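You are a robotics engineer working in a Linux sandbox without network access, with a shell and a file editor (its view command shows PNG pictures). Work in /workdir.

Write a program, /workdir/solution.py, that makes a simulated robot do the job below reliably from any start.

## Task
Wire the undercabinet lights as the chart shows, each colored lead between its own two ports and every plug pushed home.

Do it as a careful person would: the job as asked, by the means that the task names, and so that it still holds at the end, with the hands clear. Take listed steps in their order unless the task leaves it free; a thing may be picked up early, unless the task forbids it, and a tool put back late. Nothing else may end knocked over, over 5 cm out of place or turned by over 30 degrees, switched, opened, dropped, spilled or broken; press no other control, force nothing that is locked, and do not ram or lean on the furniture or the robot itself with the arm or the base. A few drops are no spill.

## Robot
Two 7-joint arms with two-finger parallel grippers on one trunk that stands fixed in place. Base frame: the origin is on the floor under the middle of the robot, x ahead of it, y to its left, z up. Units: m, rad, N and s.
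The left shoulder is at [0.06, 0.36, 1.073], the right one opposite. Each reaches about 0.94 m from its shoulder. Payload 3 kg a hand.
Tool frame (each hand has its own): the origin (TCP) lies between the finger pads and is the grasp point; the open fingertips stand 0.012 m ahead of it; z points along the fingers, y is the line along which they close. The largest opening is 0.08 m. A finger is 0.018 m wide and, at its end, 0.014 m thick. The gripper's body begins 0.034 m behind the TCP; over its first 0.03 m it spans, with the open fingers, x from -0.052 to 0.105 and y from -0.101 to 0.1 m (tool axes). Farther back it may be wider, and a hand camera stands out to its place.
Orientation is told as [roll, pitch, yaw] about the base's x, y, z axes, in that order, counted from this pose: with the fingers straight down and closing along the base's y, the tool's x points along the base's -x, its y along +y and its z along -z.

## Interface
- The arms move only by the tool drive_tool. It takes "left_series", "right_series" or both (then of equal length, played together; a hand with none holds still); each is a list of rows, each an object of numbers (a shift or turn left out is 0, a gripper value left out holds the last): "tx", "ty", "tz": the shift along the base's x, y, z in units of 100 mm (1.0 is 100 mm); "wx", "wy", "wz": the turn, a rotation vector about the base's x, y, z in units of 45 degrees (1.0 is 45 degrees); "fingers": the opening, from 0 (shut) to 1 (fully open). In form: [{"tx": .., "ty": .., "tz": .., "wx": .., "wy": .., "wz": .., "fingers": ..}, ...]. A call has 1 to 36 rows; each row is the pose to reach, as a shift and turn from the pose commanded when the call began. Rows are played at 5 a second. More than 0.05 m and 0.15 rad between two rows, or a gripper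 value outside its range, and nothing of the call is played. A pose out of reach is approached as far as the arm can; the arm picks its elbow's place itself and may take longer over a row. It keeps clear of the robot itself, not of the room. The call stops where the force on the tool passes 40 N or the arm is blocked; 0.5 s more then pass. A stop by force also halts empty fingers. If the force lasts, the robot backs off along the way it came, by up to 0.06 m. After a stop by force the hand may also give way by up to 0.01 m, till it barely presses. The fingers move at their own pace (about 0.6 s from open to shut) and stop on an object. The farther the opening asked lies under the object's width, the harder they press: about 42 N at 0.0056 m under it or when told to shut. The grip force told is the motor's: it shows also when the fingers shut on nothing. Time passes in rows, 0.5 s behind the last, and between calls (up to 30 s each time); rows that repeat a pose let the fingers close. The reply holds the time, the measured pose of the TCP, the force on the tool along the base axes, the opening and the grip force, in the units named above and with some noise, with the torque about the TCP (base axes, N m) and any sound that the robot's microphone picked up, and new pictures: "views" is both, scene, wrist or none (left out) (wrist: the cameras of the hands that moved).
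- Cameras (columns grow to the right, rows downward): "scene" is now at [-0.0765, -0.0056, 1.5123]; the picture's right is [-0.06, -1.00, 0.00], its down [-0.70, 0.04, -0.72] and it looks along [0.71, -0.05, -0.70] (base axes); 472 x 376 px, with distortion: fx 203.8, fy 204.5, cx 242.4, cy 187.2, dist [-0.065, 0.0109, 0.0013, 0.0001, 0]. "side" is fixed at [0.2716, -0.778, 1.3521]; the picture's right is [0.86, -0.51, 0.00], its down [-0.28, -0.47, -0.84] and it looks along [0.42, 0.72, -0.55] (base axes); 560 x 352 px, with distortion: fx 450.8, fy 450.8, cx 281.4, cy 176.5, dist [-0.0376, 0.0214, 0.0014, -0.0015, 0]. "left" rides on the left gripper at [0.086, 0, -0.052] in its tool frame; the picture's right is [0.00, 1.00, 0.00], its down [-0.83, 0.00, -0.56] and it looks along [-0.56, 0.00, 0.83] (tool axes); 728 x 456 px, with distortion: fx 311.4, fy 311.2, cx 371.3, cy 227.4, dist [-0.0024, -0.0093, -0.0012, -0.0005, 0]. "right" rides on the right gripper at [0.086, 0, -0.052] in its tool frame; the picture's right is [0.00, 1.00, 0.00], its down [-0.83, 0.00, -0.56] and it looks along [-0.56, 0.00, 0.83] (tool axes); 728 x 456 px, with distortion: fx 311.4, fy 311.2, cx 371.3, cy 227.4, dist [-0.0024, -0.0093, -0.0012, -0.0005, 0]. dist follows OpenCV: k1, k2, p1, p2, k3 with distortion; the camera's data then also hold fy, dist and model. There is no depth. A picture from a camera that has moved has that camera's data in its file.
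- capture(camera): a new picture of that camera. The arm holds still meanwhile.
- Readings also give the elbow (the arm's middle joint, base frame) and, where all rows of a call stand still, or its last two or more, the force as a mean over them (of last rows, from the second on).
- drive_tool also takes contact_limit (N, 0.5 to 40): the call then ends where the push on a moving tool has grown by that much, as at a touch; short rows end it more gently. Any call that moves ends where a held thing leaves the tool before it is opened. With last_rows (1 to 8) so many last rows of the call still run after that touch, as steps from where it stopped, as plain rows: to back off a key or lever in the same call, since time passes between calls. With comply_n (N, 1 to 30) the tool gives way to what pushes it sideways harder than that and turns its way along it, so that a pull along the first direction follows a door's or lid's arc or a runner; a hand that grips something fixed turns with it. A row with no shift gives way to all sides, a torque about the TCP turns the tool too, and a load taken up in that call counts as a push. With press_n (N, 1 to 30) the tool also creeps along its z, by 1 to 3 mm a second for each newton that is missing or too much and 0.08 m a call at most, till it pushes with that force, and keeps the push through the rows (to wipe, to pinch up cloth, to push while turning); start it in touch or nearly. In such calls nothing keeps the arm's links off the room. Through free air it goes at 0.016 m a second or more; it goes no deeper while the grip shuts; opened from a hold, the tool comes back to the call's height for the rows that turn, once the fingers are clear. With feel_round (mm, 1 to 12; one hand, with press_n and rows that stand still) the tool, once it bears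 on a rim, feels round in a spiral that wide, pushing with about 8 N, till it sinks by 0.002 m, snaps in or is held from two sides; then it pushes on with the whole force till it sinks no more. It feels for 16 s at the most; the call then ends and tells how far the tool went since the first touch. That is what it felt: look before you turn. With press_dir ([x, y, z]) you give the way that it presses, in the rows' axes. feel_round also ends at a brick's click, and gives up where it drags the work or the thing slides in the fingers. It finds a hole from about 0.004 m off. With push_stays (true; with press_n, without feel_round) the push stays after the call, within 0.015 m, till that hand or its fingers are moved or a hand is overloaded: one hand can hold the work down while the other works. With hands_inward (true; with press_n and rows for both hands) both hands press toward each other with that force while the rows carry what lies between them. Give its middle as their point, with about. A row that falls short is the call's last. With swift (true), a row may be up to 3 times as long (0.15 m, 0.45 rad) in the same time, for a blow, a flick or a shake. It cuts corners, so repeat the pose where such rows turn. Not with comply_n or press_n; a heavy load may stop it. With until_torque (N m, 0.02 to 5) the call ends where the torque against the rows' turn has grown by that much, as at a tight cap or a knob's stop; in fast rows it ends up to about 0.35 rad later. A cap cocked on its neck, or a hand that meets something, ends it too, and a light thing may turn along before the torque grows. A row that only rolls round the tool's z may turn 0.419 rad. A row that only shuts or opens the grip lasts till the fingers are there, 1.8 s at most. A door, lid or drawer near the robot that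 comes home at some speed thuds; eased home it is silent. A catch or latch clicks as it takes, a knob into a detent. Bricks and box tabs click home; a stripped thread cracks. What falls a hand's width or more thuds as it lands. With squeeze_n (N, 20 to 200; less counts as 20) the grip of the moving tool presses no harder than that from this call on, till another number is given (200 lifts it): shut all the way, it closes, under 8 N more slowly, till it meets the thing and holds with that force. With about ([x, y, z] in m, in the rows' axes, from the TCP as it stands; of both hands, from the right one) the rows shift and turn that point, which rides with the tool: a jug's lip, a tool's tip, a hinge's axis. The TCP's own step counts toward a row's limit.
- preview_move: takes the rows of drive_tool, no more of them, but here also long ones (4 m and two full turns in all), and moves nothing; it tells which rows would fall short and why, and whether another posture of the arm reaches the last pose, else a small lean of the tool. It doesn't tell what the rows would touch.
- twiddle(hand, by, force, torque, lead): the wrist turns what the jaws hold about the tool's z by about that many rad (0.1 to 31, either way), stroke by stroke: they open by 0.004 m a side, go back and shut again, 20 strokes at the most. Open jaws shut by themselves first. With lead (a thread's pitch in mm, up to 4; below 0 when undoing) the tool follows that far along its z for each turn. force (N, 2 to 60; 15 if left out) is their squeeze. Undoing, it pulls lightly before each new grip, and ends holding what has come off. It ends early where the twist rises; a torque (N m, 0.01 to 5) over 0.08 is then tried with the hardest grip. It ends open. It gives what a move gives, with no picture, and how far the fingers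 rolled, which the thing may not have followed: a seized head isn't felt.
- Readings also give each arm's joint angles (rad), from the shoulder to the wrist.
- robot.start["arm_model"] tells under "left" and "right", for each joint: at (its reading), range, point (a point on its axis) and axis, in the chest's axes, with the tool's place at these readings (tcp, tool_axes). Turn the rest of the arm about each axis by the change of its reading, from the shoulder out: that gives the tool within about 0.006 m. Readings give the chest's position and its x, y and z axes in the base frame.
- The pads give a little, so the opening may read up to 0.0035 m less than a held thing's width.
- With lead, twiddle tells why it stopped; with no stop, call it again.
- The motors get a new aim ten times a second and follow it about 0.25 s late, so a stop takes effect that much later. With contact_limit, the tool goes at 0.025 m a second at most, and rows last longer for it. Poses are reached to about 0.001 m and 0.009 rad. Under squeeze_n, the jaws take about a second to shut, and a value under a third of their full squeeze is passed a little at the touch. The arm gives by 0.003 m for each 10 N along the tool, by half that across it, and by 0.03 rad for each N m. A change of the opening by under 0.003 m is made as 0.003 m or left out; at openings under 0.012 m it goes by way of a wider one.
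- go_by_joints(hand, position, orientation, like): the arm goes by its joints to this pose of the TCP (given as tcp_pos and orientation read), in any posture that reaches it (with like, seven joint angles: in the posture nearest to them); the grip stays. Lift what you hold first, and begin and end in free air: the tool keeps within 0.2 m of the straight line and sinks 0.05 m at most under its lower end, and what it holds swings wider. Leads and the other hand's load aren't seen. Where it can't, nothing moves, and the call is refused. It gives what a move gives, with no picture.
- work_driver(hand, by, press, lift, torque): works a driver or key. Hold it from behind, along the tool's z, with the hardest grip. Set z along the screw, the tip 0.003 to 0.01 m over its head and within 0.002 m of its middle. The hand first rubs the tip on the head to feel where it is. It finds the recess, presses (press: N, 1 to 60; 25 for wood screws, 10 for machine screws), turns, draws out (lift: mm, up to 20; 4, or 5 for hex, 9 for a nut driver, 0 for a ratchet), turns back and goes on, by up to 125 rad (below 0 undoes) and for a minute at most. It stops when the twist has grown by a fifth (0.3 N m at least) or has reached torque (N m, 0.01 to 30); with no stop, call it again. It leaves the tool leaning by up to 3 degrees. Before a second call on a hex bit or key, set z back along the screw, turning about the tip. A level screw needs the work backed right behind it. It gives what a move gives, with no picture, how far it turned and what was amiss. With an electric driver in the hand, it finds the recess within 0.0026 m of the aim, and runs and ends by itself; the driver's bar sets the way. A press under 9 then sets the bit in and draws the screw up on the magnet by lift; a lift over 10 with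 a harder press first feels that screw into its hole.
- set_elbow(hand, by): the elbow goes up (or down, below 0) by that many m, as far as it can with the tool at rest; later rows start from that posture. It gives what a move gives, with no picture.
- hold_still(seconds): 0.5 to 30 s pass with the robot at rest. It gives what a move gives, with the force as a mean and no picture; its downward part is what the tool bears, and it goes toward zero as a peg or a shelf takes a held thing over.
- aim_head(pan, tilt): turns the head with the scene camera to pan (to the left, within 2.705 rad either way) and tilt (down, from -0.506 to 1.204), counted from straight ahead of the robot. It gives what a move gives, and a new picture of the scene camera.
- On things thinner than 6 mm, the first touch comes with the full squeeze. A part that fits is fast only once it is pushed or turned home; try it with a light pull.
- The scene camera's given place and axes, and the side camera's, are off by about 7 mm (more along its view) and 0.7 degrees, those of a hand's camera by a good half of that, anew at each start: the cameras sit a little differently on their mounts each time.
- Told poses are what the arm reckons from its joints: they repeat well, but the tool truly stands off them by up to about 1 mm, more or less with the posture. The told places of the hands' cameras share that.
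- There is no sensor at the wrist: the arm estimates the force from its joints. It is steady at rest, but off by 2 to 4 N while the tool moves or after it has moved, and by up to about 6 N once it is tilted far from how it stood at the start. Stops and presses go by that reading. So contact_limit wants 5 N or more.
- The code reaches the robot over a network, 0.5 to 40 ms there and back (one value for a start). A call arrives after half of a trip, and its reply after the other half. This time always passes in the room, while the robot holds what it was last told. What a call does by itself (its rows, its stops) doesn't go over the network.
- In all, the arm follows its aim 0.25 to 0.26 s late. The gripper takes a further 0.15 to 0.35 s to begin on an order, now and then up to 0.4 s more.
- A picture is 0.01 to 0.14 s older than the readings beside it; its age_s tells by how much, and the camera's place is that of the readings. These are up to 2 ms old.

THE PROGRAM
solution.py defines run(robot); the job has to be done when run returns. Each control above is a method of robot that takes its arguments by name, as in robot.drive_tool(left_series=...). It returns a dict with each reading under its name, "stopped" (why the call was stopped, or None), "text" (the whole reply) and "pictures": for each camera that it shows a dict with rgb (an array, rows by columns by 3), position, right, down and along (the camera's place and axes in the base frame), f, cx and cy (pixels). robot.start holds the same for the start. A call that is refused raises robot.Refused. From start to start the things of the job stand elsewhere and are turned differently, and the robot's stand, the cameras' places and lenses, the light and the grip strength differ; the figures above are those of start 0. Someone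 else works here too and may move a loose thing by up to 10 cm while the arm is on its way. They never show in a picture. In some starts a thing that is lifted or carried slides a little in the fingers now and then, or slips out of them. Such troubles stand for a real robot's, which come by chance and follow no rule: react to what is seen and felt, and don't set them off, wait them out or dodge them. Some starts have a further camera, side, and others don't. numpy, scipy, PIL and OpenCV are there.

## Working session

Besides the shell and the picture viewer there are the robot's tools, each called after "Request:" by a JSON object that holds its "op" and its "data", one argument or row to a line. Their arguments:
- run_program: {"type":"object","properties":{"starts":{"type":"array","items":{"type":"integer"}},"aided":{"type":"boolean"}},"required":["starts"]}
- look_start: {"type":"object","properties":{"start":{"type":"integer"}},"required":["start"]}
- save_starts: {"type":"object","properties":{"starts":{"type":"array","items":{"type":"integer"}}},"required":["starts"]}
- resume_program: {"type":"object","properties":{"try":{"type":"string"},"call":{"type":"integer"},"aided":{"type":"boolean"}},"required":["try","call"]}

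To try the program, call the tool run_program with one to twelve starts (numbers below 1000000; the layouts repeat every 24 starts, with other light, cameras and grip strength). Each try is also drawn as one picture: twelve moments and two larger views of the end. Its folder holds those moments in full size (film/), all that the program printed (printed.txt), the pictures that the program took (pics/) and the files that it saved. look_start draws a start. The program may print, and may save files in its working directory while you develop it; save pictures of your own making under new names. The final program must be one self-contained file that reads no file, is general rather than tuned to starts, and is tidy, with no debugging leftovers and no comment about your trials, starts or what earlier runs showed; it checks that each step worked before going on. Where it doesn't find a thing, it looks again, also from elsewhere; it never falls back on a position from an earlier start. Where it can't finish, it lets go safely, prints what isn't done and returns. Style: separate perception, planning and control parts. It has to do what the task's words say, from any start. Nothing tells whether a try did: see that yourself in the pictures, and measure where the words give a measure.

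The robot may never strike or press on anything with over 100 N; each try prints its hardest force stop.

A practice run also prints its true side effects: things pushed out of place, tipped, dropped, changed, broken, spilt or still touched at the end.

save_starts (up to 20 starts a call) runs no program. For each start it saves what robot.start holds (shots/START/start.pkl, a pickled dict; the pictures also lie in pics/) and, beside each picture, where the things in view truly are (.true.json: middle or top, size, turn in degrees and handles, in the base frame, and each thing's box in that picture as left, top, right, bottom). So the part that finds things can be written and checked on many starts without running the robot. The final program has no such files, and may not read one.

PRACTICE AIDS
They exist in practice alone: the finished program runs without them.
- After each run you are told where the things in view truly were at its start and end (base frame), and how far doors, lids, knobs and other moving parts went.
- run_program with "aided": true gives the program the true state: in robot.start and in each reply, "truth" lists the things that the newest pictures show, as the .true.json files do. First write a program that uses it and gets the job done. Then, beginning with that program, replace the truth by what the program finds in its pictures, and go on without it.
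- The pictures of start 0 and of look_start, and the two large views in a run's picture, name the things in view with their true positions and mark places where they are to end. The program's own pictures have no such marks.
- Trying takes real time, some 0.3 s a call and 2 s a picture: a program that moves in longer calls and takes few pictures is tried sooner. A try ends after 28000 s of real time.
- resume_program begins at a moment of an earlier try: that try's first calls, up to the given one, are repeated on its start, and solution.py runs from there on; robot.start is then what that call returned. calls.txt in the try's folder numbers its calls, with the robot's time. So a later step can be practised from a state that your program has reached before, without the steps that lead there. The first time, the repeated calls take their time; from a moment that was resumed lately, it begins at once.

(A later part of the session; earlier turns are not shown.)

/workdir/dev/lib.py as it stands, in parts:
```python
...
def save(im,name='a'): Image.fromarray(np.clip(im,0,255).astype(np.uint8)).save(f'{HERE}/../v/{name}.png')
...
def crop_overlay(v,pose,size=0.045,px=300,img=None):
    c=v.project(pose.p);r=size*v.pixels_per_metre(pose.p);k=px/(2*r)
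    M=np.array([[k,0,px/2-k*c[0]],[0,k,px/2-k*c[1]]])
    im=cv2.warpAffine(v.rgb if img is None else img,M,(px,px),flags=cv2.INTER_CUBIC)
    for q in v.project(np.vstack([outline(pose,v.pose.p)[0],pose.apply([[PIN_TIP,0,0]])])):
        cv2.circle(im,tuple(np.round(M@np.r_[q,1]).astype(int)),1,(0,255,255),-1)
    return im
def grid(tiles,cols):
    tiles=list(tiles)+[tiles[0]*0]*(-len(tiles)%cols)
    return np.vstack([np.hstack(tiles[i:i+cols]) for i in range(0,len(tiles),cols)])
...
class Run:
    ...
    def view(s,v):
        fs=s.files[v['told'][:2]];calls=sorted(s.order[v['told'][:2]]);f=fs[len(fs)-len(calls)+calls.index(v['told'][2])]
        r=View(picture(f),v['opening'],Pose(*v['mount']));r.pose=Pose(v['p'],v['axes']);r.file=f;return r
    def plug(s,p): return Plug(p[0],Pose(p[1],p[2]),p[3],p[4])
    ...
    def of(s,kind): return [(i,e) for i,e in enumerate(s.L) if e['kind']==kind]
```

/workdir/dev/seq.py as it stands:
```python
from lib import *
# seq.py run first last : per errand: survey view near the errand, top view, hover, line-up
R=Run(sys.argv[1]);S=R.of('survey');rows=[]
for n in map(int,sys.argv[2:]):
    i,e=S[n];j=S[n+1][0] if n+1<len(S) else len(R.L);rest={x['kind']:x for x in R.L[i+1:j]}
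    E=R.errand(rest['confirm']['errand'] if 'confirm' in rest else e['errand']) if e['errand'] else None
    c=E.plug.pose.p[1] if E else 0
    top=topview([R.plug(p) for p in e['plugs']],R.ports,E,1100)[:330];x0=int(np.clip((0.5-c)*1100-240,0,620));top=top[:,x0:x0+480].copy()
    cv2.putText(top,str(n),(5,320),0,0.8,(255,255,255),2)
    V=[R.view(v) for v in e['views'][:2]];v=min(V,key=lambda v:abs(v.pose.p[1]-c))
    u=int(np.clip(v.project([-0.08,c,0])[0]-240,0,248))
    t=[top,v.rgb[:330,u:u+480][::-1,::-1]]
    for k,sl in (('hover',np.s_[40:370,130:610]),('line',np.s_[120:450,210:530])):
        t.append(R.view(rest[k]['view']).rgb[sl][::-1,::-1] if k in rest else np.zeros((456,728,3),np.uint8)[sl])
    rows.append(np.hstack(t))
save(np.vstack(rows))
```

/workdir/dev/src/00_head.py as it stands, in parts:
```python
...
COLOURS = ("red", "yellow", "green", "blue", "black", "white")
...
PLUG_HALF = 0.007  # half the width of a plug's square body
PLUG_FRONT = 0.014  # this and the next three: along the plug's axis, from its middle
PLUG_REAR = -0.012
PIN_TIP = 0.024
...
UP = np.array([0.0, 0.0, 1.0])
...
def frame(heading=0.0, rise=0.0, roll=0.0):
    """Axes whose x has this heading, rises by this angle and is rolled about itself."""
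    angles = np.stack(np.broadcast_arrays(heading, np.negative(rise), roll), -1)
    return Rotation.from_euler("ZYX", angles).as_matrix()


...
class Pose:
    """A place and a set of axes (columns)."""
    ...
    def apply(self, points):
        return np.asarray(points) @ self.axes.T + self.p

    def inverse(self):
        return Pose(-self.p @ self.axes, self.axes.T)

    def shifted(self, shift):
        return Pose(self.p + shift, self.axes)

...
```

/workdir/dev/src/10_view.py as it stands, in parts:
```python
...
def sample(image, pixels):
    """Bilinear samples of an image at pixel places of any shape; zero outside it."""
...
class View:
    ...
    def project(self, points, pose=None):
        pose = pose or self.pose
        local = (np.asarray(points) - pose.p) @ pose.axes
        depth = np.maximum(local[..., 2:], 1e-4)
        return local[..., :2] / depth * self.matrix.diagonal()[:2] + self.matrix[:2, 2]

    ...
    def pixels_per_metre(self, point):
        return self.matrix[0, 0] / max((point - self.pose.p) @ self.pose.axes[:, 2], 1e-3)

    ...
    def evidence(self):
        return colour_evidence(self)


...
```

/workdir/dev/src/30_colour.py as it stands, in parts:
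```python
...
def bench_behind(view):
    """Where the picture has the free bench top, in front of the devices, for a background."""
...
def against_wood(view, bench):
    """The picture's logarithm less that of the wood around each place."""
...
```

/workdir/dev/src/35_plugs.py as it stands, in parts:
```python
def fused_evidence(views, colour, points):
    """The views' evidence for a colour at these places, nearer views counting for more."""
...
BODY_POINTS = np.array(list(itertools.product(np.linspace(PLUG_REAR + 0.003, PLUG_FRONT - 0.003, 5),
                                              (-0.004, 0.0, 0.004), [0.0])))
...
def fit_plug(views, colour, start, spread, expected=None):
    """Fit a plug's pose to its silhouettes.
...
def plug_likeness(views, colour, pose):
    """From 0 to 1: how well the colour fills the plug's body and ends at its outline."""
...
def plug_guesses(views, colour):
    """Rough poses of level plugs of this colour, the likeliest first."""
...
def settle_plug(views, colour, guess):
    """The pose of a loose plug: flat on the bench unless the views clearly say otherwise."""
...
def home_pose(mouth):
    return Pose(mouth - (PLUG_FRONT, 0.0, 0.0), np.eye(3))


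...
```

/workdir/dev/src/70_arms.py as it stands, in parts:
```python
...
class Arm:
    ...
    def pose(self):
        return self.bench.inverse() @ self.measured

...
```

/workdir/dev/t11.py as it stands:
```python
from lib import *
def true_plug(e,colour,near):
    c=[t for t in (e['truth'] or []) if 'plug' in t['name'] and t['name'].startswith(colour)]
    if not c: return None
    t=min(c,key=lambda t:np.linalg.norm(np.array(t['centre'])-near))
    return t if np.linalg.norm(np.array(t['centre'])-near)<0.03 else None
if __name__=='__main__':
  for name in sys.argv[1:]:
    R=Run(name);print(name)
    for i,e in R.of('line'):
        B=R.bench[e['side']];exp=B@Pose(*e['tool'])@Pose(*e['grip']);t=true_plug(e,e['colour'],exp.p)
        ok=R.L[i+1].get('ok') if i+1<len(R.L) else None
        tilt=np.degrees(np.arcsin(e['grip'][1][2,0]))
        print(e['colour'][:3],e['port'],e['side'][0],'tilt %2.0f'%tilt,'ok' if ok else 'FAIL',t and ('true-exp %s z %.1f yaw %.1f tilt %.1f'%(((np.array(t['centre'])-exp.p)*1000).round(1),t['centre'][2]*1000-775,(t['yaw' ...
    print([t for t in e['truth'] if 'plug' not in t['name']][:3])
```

```bash
cd /workdir/dev; for s in 1 4 12; do grep -v '^  #' ../runs/008_start$s/log.txt | grep -v ^SURVEY | grep -A1 -E 'SHIFT|cost [3-9]' | grep -v '^--' | cut -c1-190; echo; done; grep -B6 '!! take' ../runs/008_start{1,4,12}/log.txt | grep -E 'contact_limit|\[\(.[lr]., 1\)\]' | cut -c20-220
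```

```text
 confirm cpu 0.3 black->4 right SHIFT [-65.0, 93.8, 7.7] h-0 r0 cost 3.01 plug [-45.1, 3.8, 6.7] h12 r0 open 18 tilt 23 tw 0 grip [-25.6, -0.0, 20.8]
 confirm cpu 0.3 red->0 left SHIFT [-80.0, 203.6, 8.0] h0 r-0 cost 4.53 plug [-73.7, 233.6, 7.0] h8 r-0 open 21 tilt 17 tw 10 grip [-95.6, -36.9, 39.9]
 confirm cpu 0.1 red->0 left WIRE cost 3.97 plug [-80.9, 230.8, 7.0] h19 r-0 open 30 tilt 12 tw 10 grip [-3.9, 0.0, 12.9]
 PUSH ok [-16.5, 329.4, 34.2] h-0 r-1
 confirm cpu 0.3 yellow->3 left SHIFT [-80.0, 244.8, 8.0] h0 r0 cost 3.08 plug [-53.7, 259.8, 7.0] h28 r0 open 18 tilt 12 tw 0 grip [-37.8, -1.8, 16.1]
 confirm cpu 0.1 yellow->3 left WIRE cost 1.48 plug [-73.9, 236.6, 7.0] h-7 r-0 open 24 tilt 24 tw 10 grip [-3.6, -0.0, 11.3]
 confirm cpu 0.3 white->10 right SHIFT [-65.0, -225.0, 8.0] h-0 r-0 cost 3.25 plug [-50.8, -195.0, 7.0] h17 r-0 open 21 tilt 19 tw 10 grip [-26.7, -0.0, 18.5]
 confirm cpu 0.1 white->10 right WIRE cost 0.18 plug [-60.6, -231.8, 7.0] h-4 r-0 open 27 tilt 12 tw 0 grip [-1.8, -0.0, 8.4]
 confirm cpu 0.3 yellow->3 left SHIFT [-80.0, 236.2, 8.0] h0 r0 cost 3.61 plug [-84.1, 236.2, 7.0] h-80 r0 open 18 tilt 0 tw 0 grip [-26.3, -51.6, 23.9]
END 393.4

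 confirm cpu 0.3 yellow->3 left SHIFT [-80.0, 202.4, 8.0] h-0 r-0 cost 3.14 plug [-50.1, 217.4, 7.0] h34 r-0 open 18 tilt 19 tw 0 grip [-35.9, -3.5, 21.7]
 confirm cpu 0.1 yellow->3 left WIRE cost 2.98 plug [-68.5, 195.7, 7.0] h-6 r-0 open 35 tilt 24 tw 32 grip [-6.3, 0.0, 12.5]
 confirm cpu 0.3 black->4 right SHIFT [-65.0, 49.0, 7.9] h0 r-0 cost 4.52 plug [-43.0, 4.0, 6.9] h12 r-0 open 18 tilt 9 tw 0 grip [-87.9, -21.3, 26.8]
!! take Setback the fingers do not hold the plug
 confirm cpu 0.3 black->4 right SHIFT [-65.0, 48.7, 7.9] h0 r-0 cost 4.59 plug [-43.7, 3.7, 6.9] h12 r-0 open 12 tilt 9 tw 0 grip [-87.4, -22.3, 26.6]
!! take Setback the fingers do not hold the plug
 confirm cpu 0.1 black->4 left WIRE cost 6.40 plug [-42.4, 4.2, 6.9] h15 r-0 open 30 tilt 18 tw -10 grip [-4.2, -0.0, 10.3]
!! take Setback something kept the fingers from coming down

 confirm cpu 0.4 red->2 left SHIFT [-65.0, 159.5, 8.2] h0 r-0 cost 3.45 plug [-112.6, 39.5, 7.2] h-81 r-0 open 18 tilt 12 tw 0 grip [-37.9, -2.9, 15.8]
 confirm cpu 0.1 red->2 left WIRE cost 0.35 plug [-68.0, 145.6, 7.0] h-35 r-0 open 27 tilt 18 tw 0 grip [-4.2, 0.0, 10.2]
 confirm cpu 0.3 yellow->3 left SHIFT [-65.0, 240.6, 8.0] h-0 r0 cost 3.71 plug [-62.6, 285.6, 7.0] h54 r0 open 24 tilt 19 tw -20 grip [-44.4, -9.2, 24.7]
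 confirm cpu 0.1 yellow->3 right WIRE cost 2.24 plug [-62.9, 232.6, 7.0] h-5 r-0 open 21 tilt 24 tw 0 grip [-6.3, -0.0, 12.5]
 confirm cpu 0.3 black->4 right SHIFT [-65.0, -8.9, 7.9] h0 r-0 cost 3.08 plug [-52.5, -38.9, 6.9] h-20 r-0 open 18 tilt 19 tw 0 grip [-35.5, 5.8, 21.7]
 confirm cpu 0.1 black->4 right WIRE cost 0.57 plug [-63.9, -11.7, 7.0] h-3 r-0 open 30 tilt 24 tw -10 grip [-3.6, -0.0, 11.2]
 confirm cpu 0.3 white->9 right SHIFT [-80.0, -197.2, 8.0] h0 r0 cost 3.87 plug [-32.6, -182.2, 7.0] h-41 r0 open 18 tilt 12 tw 0 grip [-85.2, 3.4, 29.9]
 confirm cpu 0.1 white->10 right WIRE cost 6.83 plug [-96.0, -131.9, 7.1] h66 r-0 open 24 tilt 18 tw -10 grip [-1.4, -0.0, 9.2]
 PUSH FAILED [-28.7, -252.9, 28.4] h-3 r-2

log.txt-  #170 drive_tool t 317.1 [('r', 8)] {'contact_limit': 10.0} ([0.6839, -0.0651, 0.7576], [2.0, -0.0, 0.0], 0.0177)  
log.txt-  #171 drive_tool t 318.2 [('r', 1)]  ([0.6838, -0.0654, 0.7583], [2.0, -0.0, -0.0], 0.0)  
log.txt-  #178 drive_tool t 329.6 [('r', 1)]  ([0.6789, -0.0706, 0.7926], [2.0, -2.0, -0.0], 0.012)  
log.txt-  #179 drive_tool t 331.7 [('r', 8)] {'contact_limit': 10.0} ([0.6831, -0.0641, 0.7583], [2.0, -1.0, 0.0], 0.012)  
log.txt-  #180 drive_tool t 332.8 [('r', 1)]  ([0.6828, -0.0641, 0.7582], [2.0, -1.0, 0.0], 0.0)  
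log.txt-  #187 drive_tool t 343.8 [('l', 1)]  ([0.7393, -0.0086, 0.7878], [-2.0, -0.0, -1.0], 0.0306)  
log.txt-  #188 drive_tool t 345.3 [('l', 8)] {'contact_limit': 10.0} ([0.7425, -0.009, 0.7787], [-4.0, 2.0, 3.0], 0.0304) stopped in row 5 (left hand): the force on the tool changed by as much as was a
```

```bash
cd /workdir/dev; cat > t15.py <<'E'
from lib import *
from t11 import true_plug
def seen_in_hand(view, expected):
    logs=np.log(cv2.GaussianBlur(view.rgb.astype(np.float32),(0,0),0.8)+12)
    steps=cv2.Sobel(logs,-1,0,1,ksize=1)
    rises,tips=(a.ravel() for a in np.meshgrid(np.arange(-0.008,0.0081,0.00025),np.radians(np.arange(-24,25,2.0))))
    b=0.0004
    edges=np.array([[(x,y,z) for y in ys] for x,z,ys in ((PLUG_FRONT-b,PLUG_HALF-b,np.linspace(-.0045,.0045,8)),
        (PLUG_REAR+b,PLUG_HALF-b,np.linspace(-.0055,.0055,8)),
        (PLUG_REAR+b,-PLUG_HALF+b,np.r_[np.linspace(-.006,-.0045,4),np.linspace(.0045,.006,4)]))])
    local=np.einsum('nij,ekj->neki',frame(0.0,tips),edges)+rises[:,None,None,None]*UP
    st=np.linalg.norm(np.median(sample(steps,view.project(expected.apply(local))),axis=2),axis=-1)
    sc=np.log1p(st/0.04)
    score=sc@np.array([1.0,0.5,0.5])-0.12*abs(rises)/0.001*1.0-0.04*abs(np.degrees(tips))
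    k=score.argmax()
    return expected@Pose(rises[k]*UP,frame(0.0,tips[k])),rises[k],tips[k],st[k]
tiles=[]
for name in sys.argv[1:]:
    R=Run(name)
    for i,e in R.of('line'):
        v=R.view(e['view']);exp=Pose(*e['tool'])@Pose(*e['grip']);B=R.bench[e['side']]
        p,dz,tip,st=seen_in_hand(v,exp);t=true_plug(e,e['colour'],(B@exp).p)
        print(e['colour'][:3],'dz %.1f tip %.0f'%(dz*1000,np.degrees(tip)),'pin dz %.1f'%(1000*(p.apply([PIN_TIP,0,0])-exp.apply([PIN_TIP,0,0]))[2]),st.round(2),t and 'true z %.0f dx %.1f tilt %.0f'%(t['centre'][2]*1000-775,(t['centre'][0]-(B@exp).p[0])*1000,t['tilt']-90))
        tiles.append(crop_overlay(v,p,0.024,160)[::-1,::-1])
save(grid(tiles,9))
E
python3 t15.py 008_start1 008_start4 008_start12
cat > t16.py <<'E'
from lib import *
D={}
for name in sys.argv[1:]:
    R=Run(name)
    for i,e in R.of('survey')[2::2]:
        V=[R.view(v) for v in e['views']]
        for port in e['filled']:
            c=R.chart[port];h=home_pose(R.ports[port]);o=[]
            for d in (0,0.004):
                h2=h.shifted((d,0,0));p=fit_plug(V,c,h2,np.array([0.008,0.001,0.001,0.01,0.01,0.02]));o.append((p.p-h.p)[0]*1000)
            D.setdefault(c,[]).append(o)
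for c,d in D.items(): d=np.array(d);print(c,len(d),np.percentile(d[:,0],(0,10,50,90,100)).round(1),np.percentile(d[:,1],(0,10,50,90,100)).round(1))
E
python3 t16.py 008_start1 008_start4 008_start12
```

```text
bla dz 0.3 tip -2 pin dz -0.6 [0.22 0.28 0.52] true z 0 dx 0.4 tilt 0
whi dz 0.3 tip 0 pin dz 0.2 [0.84 0.11 0.18] true z -1 dx 1.9 tilt 0
gre dz 0.0 tip -2 pin dz -0.8 [0.26 0.18 0.31] None
gre dz 0.5 tip -2 pin dz -0.3 [0.56 0.18 0.17] None
red dz 0.8 tip -2 pin dz -0.1 [0.31 0.14 0.49] true z 0 dx 0.4 tilt 0
yel dz 0.8 tip -2 pin dz -0.1 [0.94 0.11 0.42] true z -1 dx 1.0 tilt 0
blu dz 0.0 tip 0 pin dz 0.0 [0.37 0.31 0.28] true z 0 dx -0.0 tilt 0
red dz 1.3 tip -2 pin dz 0.4 [0.23 0.26 0.44] true z -1 dx 2.1 tilt 0
yel dz 1.0 tip -2 pin dz 0.2 [0.47 0.22 0.21] true z 1 dx 0.3 tilt 0
whi dz 0.0 tip 0 pin dz 0.0 [0.41 0.04 0.05] true z 1 dx 1.2 tilt -4
yel dz 3.8 tip -2 pin dz 2.9 [0.4  0.14 0.27] true z 2 dx 1.2 tilt -1
whi dz 0.0 tip 0 pin dz 0.0 [0.9  0.09 0.24] true z 0 dx -0.9 tilt 0
bla dz 1.0 tip -2 pin dz 0.2 [0.19 0.16 0.76] true z 0 dx 1.2 tilt 0
blu dz 0.5 tip 2 pin dz 1.3 [0.47 0.08 0.57] true z 1 dx 0.6 tilt 4
gre dz 0.5 tip -2 pin dz -0.3 [0.31 0.11 0.62] None
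yel dz 1.0 tip -2 pin dz 0.2 [0.75 0.12 0.17] true z 1 dx 1.6 tilt 0
red dz -0.2 tip 0 pin dz -0.2 [0.22 0.2  0.34] true z 1 dx -1.1 tilt 0
gre dz 0.0 tip 2 pin dz 0.8 [0.47 0.1  0.31] None
whi dz 0.8 tip -2 pin dz -0.1 [0.31 0.1  0.2 ] true z 0 dx -0.5 tilt 0
blu dz 1.3 tip -2 pin dz 0.4 [0.42 0.25 0.39] true z 0 dx 2.1 tilt 0
gre dz -0.2 tip -2 pin dz -1.1 [0.27 0.06 0.53] None
red dz 1.5 tip -2 pin dz 0.7 [0.24 0.26 0.32] true z 1 dx 2.7 tilt 0
yel dz 0.8 tip -2 pin dz -0.1 [0.49 0.41 0.32] true z 0 dx 0.7 tilt -1
bla dz 0.0 tip -2 pin dz -0.8 [0.21 0.2  0.55] true z -1 dx 1.2 tilt 0
gre dz 0.3 tip -2 pin dz -0.6 [0.52 0.07 0.38] None
blu dz 0.3 tip -2 pin dz -0.6 [0.54 0.1  0.33] true z 0 dx 1.1 tilt 0
yel dz 0.0 tip 0 pin dz 0.0 [0.66 0.21 0.25] true z 0 dx -0.2 tilt 0
gre dz 0.3 tip -2 pin dz -0.6 [0.2  0.13 0.55] None
blu dz -0.7 tip 2 pin dz 0.1 [0.6  0.33 0.27] true z -2 dx -0.4 tilt 2
red dz -2.5 tip -12 pin dz -7.5 [0.47 0.36 0.59] true z 0 dx -0.7 tilt 0
red dz 0.3 tip -2 pin dz -0.6 [0.18 0.31 0.43] true z 0 dx 1.2 tilt 0
yel dz 1.3 tip -4 pin dz -0.4 [0.67 0.61 0.1 ] true z 1 dx 1.5 tilt -5
bla dz -0.7 tip -10 pin dz -4.9 [0.85 0.65 0.59] true z 0 dx 1.0 tilt -2
whi dz 6.0 tip 2 pin dz 6.8 [0.45 0.12 0.12] true z 2 dx 9.1 tilt 13
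whi dz -0.2 tip 4 pin dz 1.4 [0.74 0.11 0.36] true z 0 dx 2.2 tilt 4
white 19 [-0.8  0.1  1.8  2.6  3.1] [0.1 0.3 2.2 3.1 3.5]
black 22 [-1.3 -1.2 -0.8  0.1  0.2] [-1.2 -1.1 -0.7  0.1  0.3]
green 31 [-2.2 -1.6 -0.4  0.8  2. ] [-1.7 -1.4  0.6  2.5  3.8]
yellow 19 [-1.3 -1.1 -0.6  0.1  0.9] [-1.2 -1.  -0.4  0.1  1. ]
red 20 [-2.  -1.7 -0.8  1.   1.3] [-1.7 -1.6 -0.6  1.1  1.4]
blue 24 [-1.3 -0.9 -0.1  0.4  0.6] [-0.9 -0.7 -0.1  0.5  0.8]
```

```bash
cd /workdir/dev; sed -i 's|sc=np.log1p(st/0.04)|sc=2*np.tanh(st/0.18)|; s|-0.12\*abs(rises)/0.001\*1.0-0.04\*abs(np.degrees(tips))|-0.1*abs(rises)/0.001*1.0-0.05*abs(np.degrees(tips))|' t15.py; python3 t15.py 008_start1 008_start4 008_start12 | awk '{printf "%s %s/%s/%s; ",$1,$3,$5,$8}'
```

```text
bla 0.3/-2/-0.6; whi 0.3/0/0.2; gre 0.0/-2/-0.8; gre 0.5/-2/-0.3; red 0.8/-2/-0.1; yel 0.8/0/0.7; blu 0.0/0/0.0; red 1.3/-2/0.4; yel 1.0/-2/0.2; whi 0.0/0/0.0; yel 3.8/-2/2.9; whi 0.0/0/0.0; bla 1.0/-2/0.2; blu 0.8/0/0.7; gre 0.5/-2/-0.3; yel 1.3/-2/0.4; red -0.2/0/-0.2; gre 0.3/2/1.1; whi 0.8/-2/-0.1; blu 1.3/0/1.2; gre -0.5/0/-0.5; red 1.5/-2/0.7; yel 0.5/0/0.5; bla 0.0/-2/-0.8; gre 0.0/0/0.0; blu 0.3/-2/-0.6; yel 0.0/0/0.0; gre 0.0/-2/-0.8; blu -0.7/0/-0.7; red 0.0/0/0.0; red 0.3/-2/-0.6; yel 1.3/-4/-0.4; bla 0.5/-2/-0.3; whi 6.3/2/7.1; whi -0.2/2/0.6; 
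```

```bash
cd /workdir/dev; for s in 1 4 12; do grep ^SURVEY ../runs/008_start$s/log.txt | awk '{printf "%s/%s/%s ",$4,$6,$8}'; echo; grep '!!' ../runs/008_start$s/log.txt; grep -o "\['.*\]$" ../runs/008_start$s/log.txt | cut -c1-120| sed 's/[0-9.]\+/N/g' | sort | uniq -c; done; sed -n '/SURVEY 1 /,/SURVEY 7 /p' ../runs/008_start12/log.txt | cut -c1-170
```

```text
1.4/4/12 1.4/4/12 1.3/4/12 1.3/4/12 1.2/4/12 0.9/4/12 1.4/4/12 1.7/4/12 1.5/4/11 1.5/4/11 1.7/4/11 1.0/4/11 1.5/4/11 0.9/4/11 1.1/4/11 1.3/4/11 
!! calibrate Trouble the row of devices was not found
      9 ['heard: snap']
      1 ['heard: thud']
1.8/4/12 1.8/4/12 1.4/4/12 1.2/4/12 1.2/4/12 1.2/4/12 1.1/4/12 1.1/4/12 1.0/4/12 2.0/4/12 1.7/4/12 1.8/4/12 1.5/4/12 1.5/4/12 1.5/4/12 1.4/4/12 
!! take Setback the fingers do not hold the plug
!! take Setback the fingers do not hold the plug
!! take Setback something kept the fingers from coming down
     10 ['heard: snap']
1.4/4/12 1.5/4/12 1.5/4/12 1.3/4/11 1.3/4/11 1.3/4/11 1.1/4/11 2.1/4/11 1.1/4/11 1.4/4/10 1.1/4/10 2.0/4/12 1.0/4/11 1.3/4/12 1.3/4/12 0.9/4/12 
!! calibrate Trouble the row of devices was not found
     10 ['heard: snap']
SURVEY 1 cpu 1.4 views 4 plugs 12 filled [] black->6 right WIRE cost 0.16 plug [-58.0, -108.4, 7.0] h14 r-0 open 27 tilt 12 tw 0 grip [-1.8, 0.0, 8.4]
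  #11 drive_tool t 33.8 [('l', 8), ('r', 8)]   
  #12 capture t 33.8 [] {'camera': 'right'}  
 confirm cpu 0.1 black->6 right WIRE cost 0.16 plug [-58.3, -108.5, 6.9] h14 r-0 open 27 tilt 12 tw 0 grip [-1.7, -0.0, 8.4]
  #13 drive_tool t 34.8 [('r', 1)]  ([0.7308, -0.2701, 0.7885], [3.0, 1.0, -0.0], 0.0272)  
  #14 drive_tool t 36.8 [('r', 7)] {'contact_limit': 10.0} ([0.7375, -0.2683, 0.7551], [1.0, 1.0, -0.0], 0.0272)  
  #15 drive_tool t 37.9 [('r', 1)]  ([0.7375, -0.2683, 0.755], [1.0, 1.0, -0.0], 0.0131)  
  #16 drive_tool t 39.8 [('r', 7)] {'views': 'wrist'} ([0.7436, -0.2039, 0.7822], [3.0, 2.0, -1.0], 0.0131)  
  #17 drive_tool t 42.3 [('r', 8)] {'contact_limit': 12.0} ([0.7765, -0.2035, 0.7828], [1.0, 2.0, -2.0], 0.0131) stopped in row 8 (right hand): the force on the tool chan
  #18 drive_tool t 43.8 [('r', 3)] {'contact_limit': 33.0} ([0.7813, -0.2032, 0.7829], [-7.0, 1.0, 1.0], 0.0131) stopped in row 3 (right hand): the force on the tool chan
 PUSH ok [-14.3, -44.1, 34.8] h-0 r-0
  #19 drive_tool t 45.1 [('r', 2)]  ([0.7821, -0.2046, 0.7819], [2.0, 2.0, 0.0], 0.023)  
  #20 drive_tool t 46.4 [('r', 3)]  ([0.7686, -0.2051, 0.8484], [3.0, 1.0, -1.0], 0.023)  
  #21 drive_tool t 49.7 [('l', 10), ('r', 10)] {'views': 'wrist'}  
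  #22 drive_tool t 51.9 [('l', 4), ('r', 4)] {'views': 'wrist'}  
SURVEY 7 cpu 1.5 views 4 plugs 12 filled [6] green->8 right WIRE cost 0.16 plug [-124.2, -276.7, 7.0] h-24 r-0 open 27 tilt 12 tw 0 grip [-1.8, 0.0, 8.4]
```

```bash
cd /workdir/dev; grep -B7 -A3 thud ../runs/008_start1/log.txt | cut -c1-260; cat > t17.py <<'E'
from lib import *
rows=[]
for name,n in [a.split(':') for a in sys.argv[1:]]:
    R=Run(name);i,e=R.of('survey')[int(n)];P=[R.plug(p) for p in e['plugs']];B=R.bench['left']
    for c in COLOURS:
        if sum(p.colour==c for p in P)<2:
            T=[B.inverse().apply(t['centre']) for t in e['truth'] if t['name'].startswith(c) and 'plug' in t['name']]
            T=[t for t in T if all(np.linalg.norm(t-p.pose.p)>0.008 for p in P if p.colour==c)]
            print(name,n,c,np.round(T,3),[ (t['yaw'],t['tilt']) for t in e['truth'] if t['name'].startswith(c) and 'plug' in t['name']])
            for t in T[:1]:
                rows+=[crop_overlay(R.view(v),Pose(t,np.eye(3)),0.06,260)[::-1,::-1] for v in e['views'][:4]]
save(grid(rows,4))
E
python3 t17.py 008_start1:9 008_start12:4 008_start12:9
```

```text
  #97 drive_tool t 204.1 [('r', 3)]  ([0.7104, -0.1085, 0.7903], [0.0, 2.0, 1.0], 0.0173)  
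  #98 drive_tool t 206.2 [('r', 8)] {'contact_limit': 10.0} ([0.724, -0.1065, 0.7556], [1.0, 0.0, 1.0], 0.0173)  
  #99 drive_tool t 207.3 [('r', 1)]  ([0.7243, -0.1062, 0.7569], [0.0, -0.0, 3.0], 0.0026)  
  #100 drive_tool t 209.6 [('r', 8)]  ([0.7047, -0.0091, 0.7686], [-0.0, 0.0, 0.0], 0.0026)  
  #101 drive_tool t 210.7 [('r', 3)] {'contact_limit': 8.0} ([0.7043, -0.0084, 0.7578], [-1.0, 1.0, 3.0], 0.0026)  
  #102 drive_tool t 212.0 [('r', 2)]  ([0.7041, -0.0086, 0.7568], [-0.0, 1.0, 1.0], 0.0155)  
  #103 drive_tool t 213.2 [('r', 3)]  ([0.6683, -0.0088, 0.8417], [1.0, -0.0, -1.0], 0.0156)  
  #104 drive_tool t 215.7 [('l', 10), ('r', 10)] {'views': 'wrist'}  ['heard: thud']
  #105 drive_tool t 217.2 [('l', 4), ('r', 4)] {'views': 'wrist'}  
SURVEY 47 cpu 1.5 views 4 plugs 11 filled [1, 2, 5, 6, 8, 9, 11] red->0 left SHIFT [-80.0, 203.3, 8.0] h0 r0 cost 4.48 plug [-73.7, 233.3, 7.0] h8 r0 open 21 tilt 17 tw 10 grip [-93.3, -42.2, 39.2]
  #106 drive_tool t 220.9 [('r', 9), ('l', 9)]   
008_start1 9 black [[-0.08   0.058  0.012]] [(-63.0, 69), (-90.0, 90)]
008_start12 4 white [[-0.035 -0.157  0.007]] [(88.0, 95), (39.0, 88)]
008_start12 9 black [[-0.052 -0.041  0.006]] [(-113.0, 90), (-90.0, 90)]
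008_start12 9 white [[-0.034 -0.157  0.006]] [(95.0, 90), (49.0, 87)]
```

View /workdir/v/a.png

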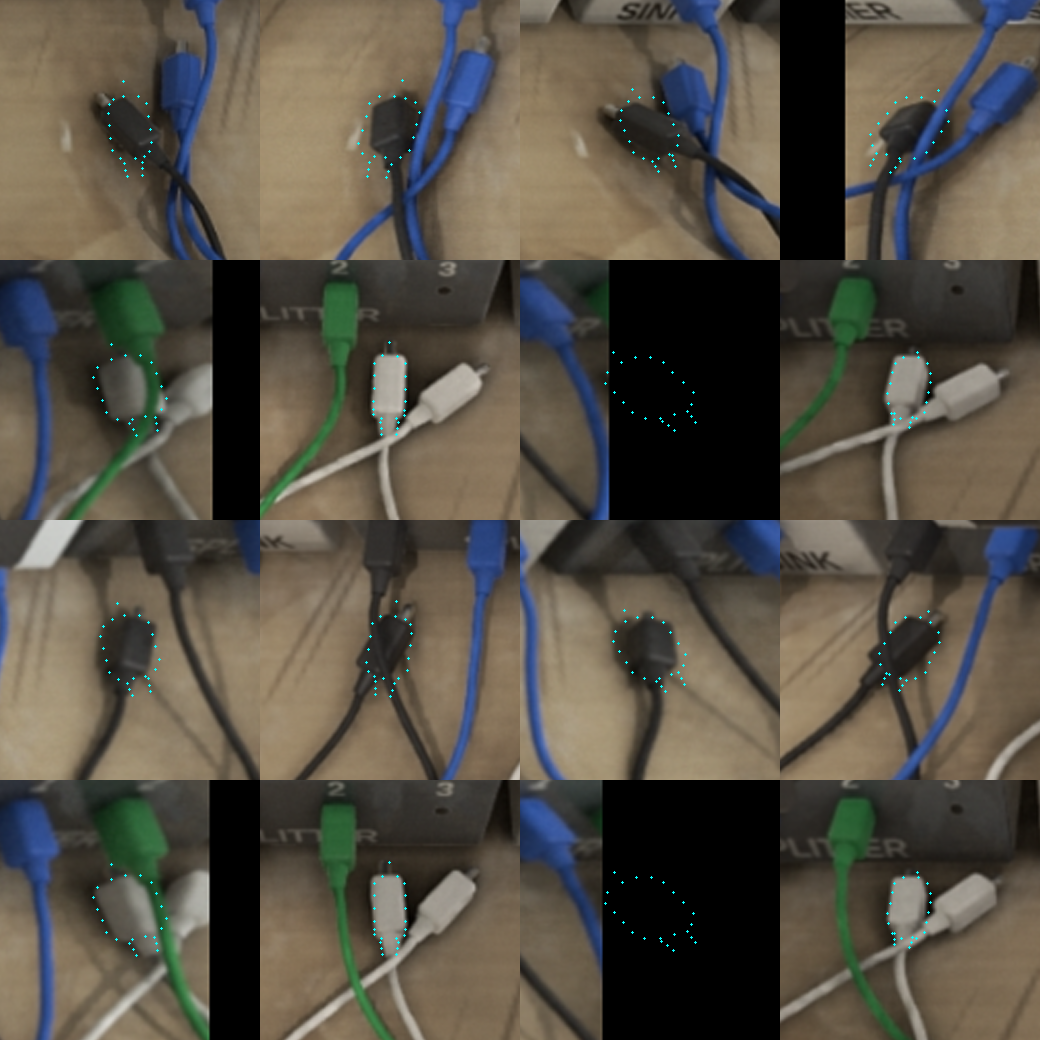

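```bash
cd /workdir/dev; cat > t18.py <<'E'
from lib import *
rows=[]
for name,n,c in [a.split(':') for a in sys.argv[1:]]:
    R=Run(name);i,e=R.of('survey')[int(n)];V=[R.view(v) for v in e['views']];B=R.bench['left']
    T=[B.inverse().apply(t['centre']) for t in e['truth'] if t['name'].startswith(c) and 'plug' in t['name']]
    print(name,n,c,np.round(T,3).tolist())
    for g in plug_guesses(V,c)[:5]:
        p=settle_plug(V,c,g);print('  ',(g.p*1000).round(),np.degrees(g.heading).round(),'->',(p.p*1000).round(),np.degrees([p.heading,p.rise]).round(),round(plug_likeness(V,c,p),2),round(fused_evidence(V,c,p.apply(BODY_POINTS)).mean(),2))
    t=[t for t in T if t[2]<0.03][0]
    rows+=[crop_overlay(v,Pose(t,np.eye(3)),0.06,220,np.repeat((v.evidence[c][...,None]*120+128).astype(np.uint8),3,2))[::-1,::-1] for v in V[:4]]
save(grid(rows,4))
E
python3 t18.py 008_start1:9:black 008_start12:4:white 008_start12:9:black; cp ../v/a.png ../v/b.png; python3 seq.py 008_start1 7 8
```

```text
008_start1 9 black [[-0.08, 0.058, 0.012], [-0.016, -0.049, 0.035]]
   [-75.  66.   7.] 15.0 -> [-81.  58.   7.] [23. -0.] 0.02 0.04
   [-27. -50.  36.] 0.0 -> [-27. -50.  33.] [-2. -2.] 0.25 0.52
   [ -9. -40.   7.] 90.0 -> [ -8. -38.  12.] [79.  0.] 0.11 0.32
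   [-13. -56.  16.] -90.0 -> [-12. -62.  18.] [-91.  -0.] 0.03 0.12
   [ -7. -92.   7.] 90.0 -> [  1. -95.   7.] [89.  0.] 0.01 0.05
008_start12 4 white [[-0.035, -0.157, 0.007], [-0.037, -0.185, 0.006]]
   [ -37. -188.    7.] -60.0 -> [ -37. -184.    7.] [-52.  -0.] 0.48 0.86
   [ -47. -178.    7.] 135.0 -> [ -42. -179.    7.] [138.  -0.] 0.18 0.54
   [ -33. -156.    7.] 0.0 -> [ -34. -157.    7.] [-1.  0.] 0.3 0.57
   [ -51. -158.   16.] 180.0 -> [ -42. -159.   13.] [-171.    0.] 0.17 0.36
008_start12 9 black [[-0.052, -0.041, 0.006], [-0.014, -0.045, 0.034]]
   [-55. -36.   7.] -15.0 -> [-52. -39.   7.] [-19.  -0.] 0.79 0.94
   [-43. -42.   7.] -15.0 -> [-50. -39.   7.] [-4. -0.] 0.6 0.91
   [-69. -34.   7.] 150.0 -> [-73. -24.   7.] [123.   0.] 0.0 -0.32
   [-11. 324.   7.] 90.0 -> [ -4. 325.   7.] [92. -0.] 0.06 0.17
   [-29. 316.  26.] 90.0 -> [-27. 316.  27.] [81.  1.] 0.1 0.26
```

View /workdir/v/b.png

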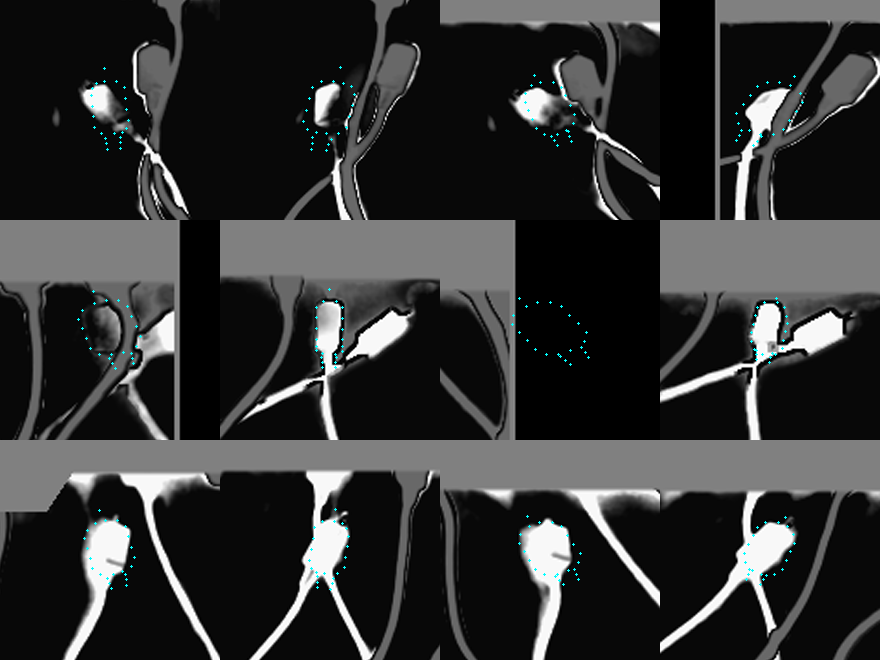

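View /workdir/v/a.png

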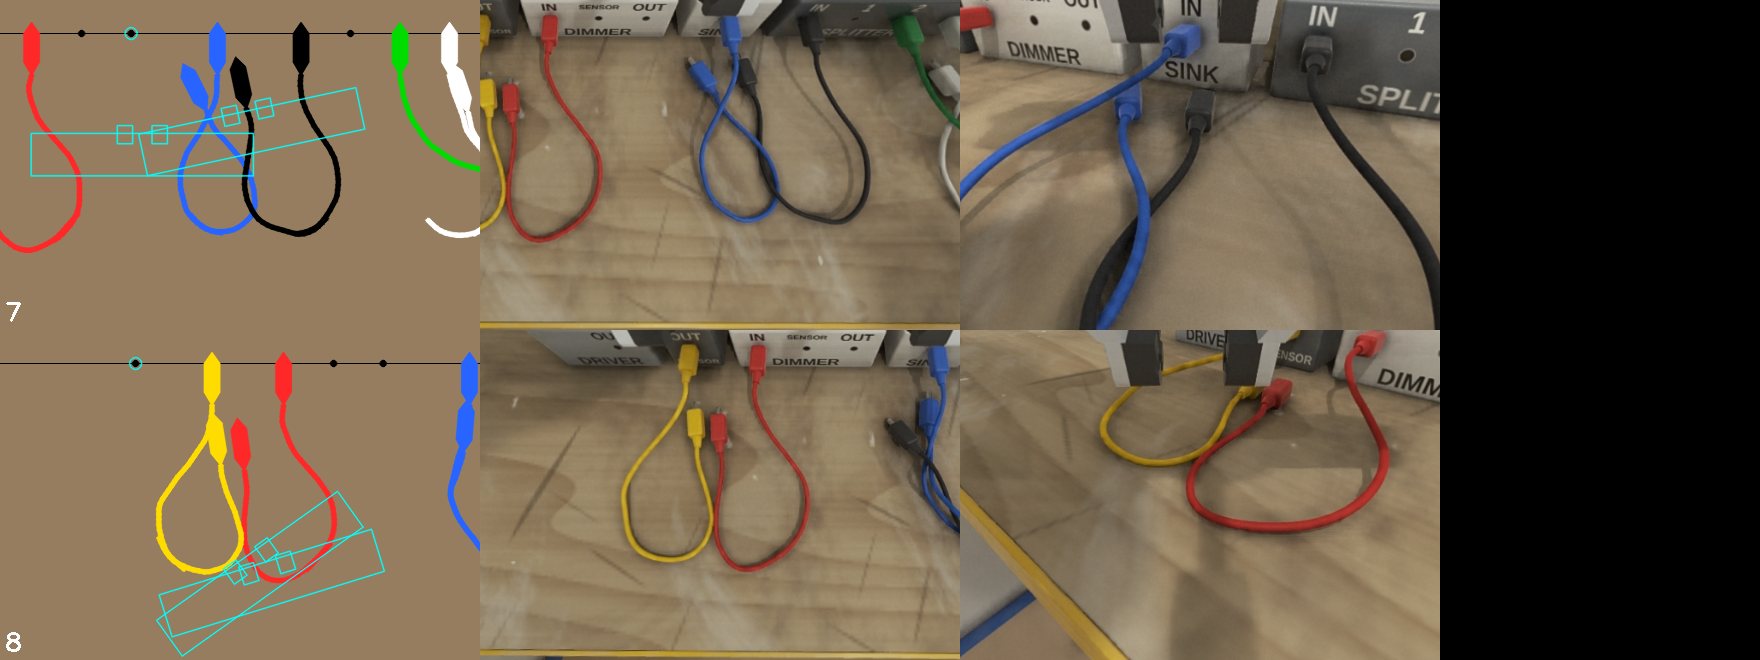

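```bash
cd /workdir/dev; cat > t19.py <<'E'
from lib import *
tiles=[]
for name in sys.argv[1:]:
    R=Run(name);H={k:[] for k in('black','white','wood')}
    for i,e in R.of('survey')[::2]:
        P=[R.plug(p) for p in e['plugs']];B=R.bench['left']
        for vv in e['views']:
            v=R.view(vv);b=bench_behind(v);r,g,bl=np.moveaxis(against_wood(v,b),2,0);light=(r+g+bl)/3;grey=cv2.GaussianBlur(bl-r-0.13*light,(0,0),0.6)
            m=cv2.erode(b,np.ones((3,3)));F=np.dstack([light,grey])
            for p in P:
                cv2.polylines(m,[v.project(np.vstack([p.pose.apply([PIN_TIP,0,0]),p.cord])).round().astype(np.int32)],False,0,14)
                cv2.circle(m,tuple(v.project(p.pose.p).round().astype(int).tolist()),int(0.022*v.pixels_per_metre(p.pose.p)),0,-1)
            for t in e['truth']:
                c=t['name'].split()[0]
                if 'plug' in t['name']:
                    q=B.inverse().apply(t['centre']);cv2.circle(m,tuple(v.project(q).round().astype(int).tolist()),int(0.025*v.pixels_per_metre(q)),0,-1)
                    if c in H and q[2]<0.02:
                        px=v.project(q+np.random.uniform(-.003,.003,(60,3)));H[c].append(sample(F,px)[sample(b,px)>0.9])
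            H['wood'].append(F[m>0.9][::3])
    im=np.zeros((400,500,3))
    for k,c in enumerate(('black','wood','white')):
        X=np.vstack(H[c]);h=np.histogram2d(-X[:,1],X[:,0],(100,125),((-0.7,0.3),(-1.7,0.8)))[0]
        im[...,k]=cv2.resize(np.log1p(h)/np.log1p(h.max())*(330 if k!=1 else 400),(500,400),interpolation=0)
    for l in np.arange(-1.5,0.8,0.5): im[:,int((l+1.7)*200)]=90
    for g in np.arange(-0.2,0.7,0.1): im[int((0.7-g)*400+.5)%400]=160 if abs(g)<.01 else 60
    tiles.append(im)
save(np.hstack(tiles))
E
python3 t19.py 008_start1 008_start4 008_start12
```

```text
(no output)
```

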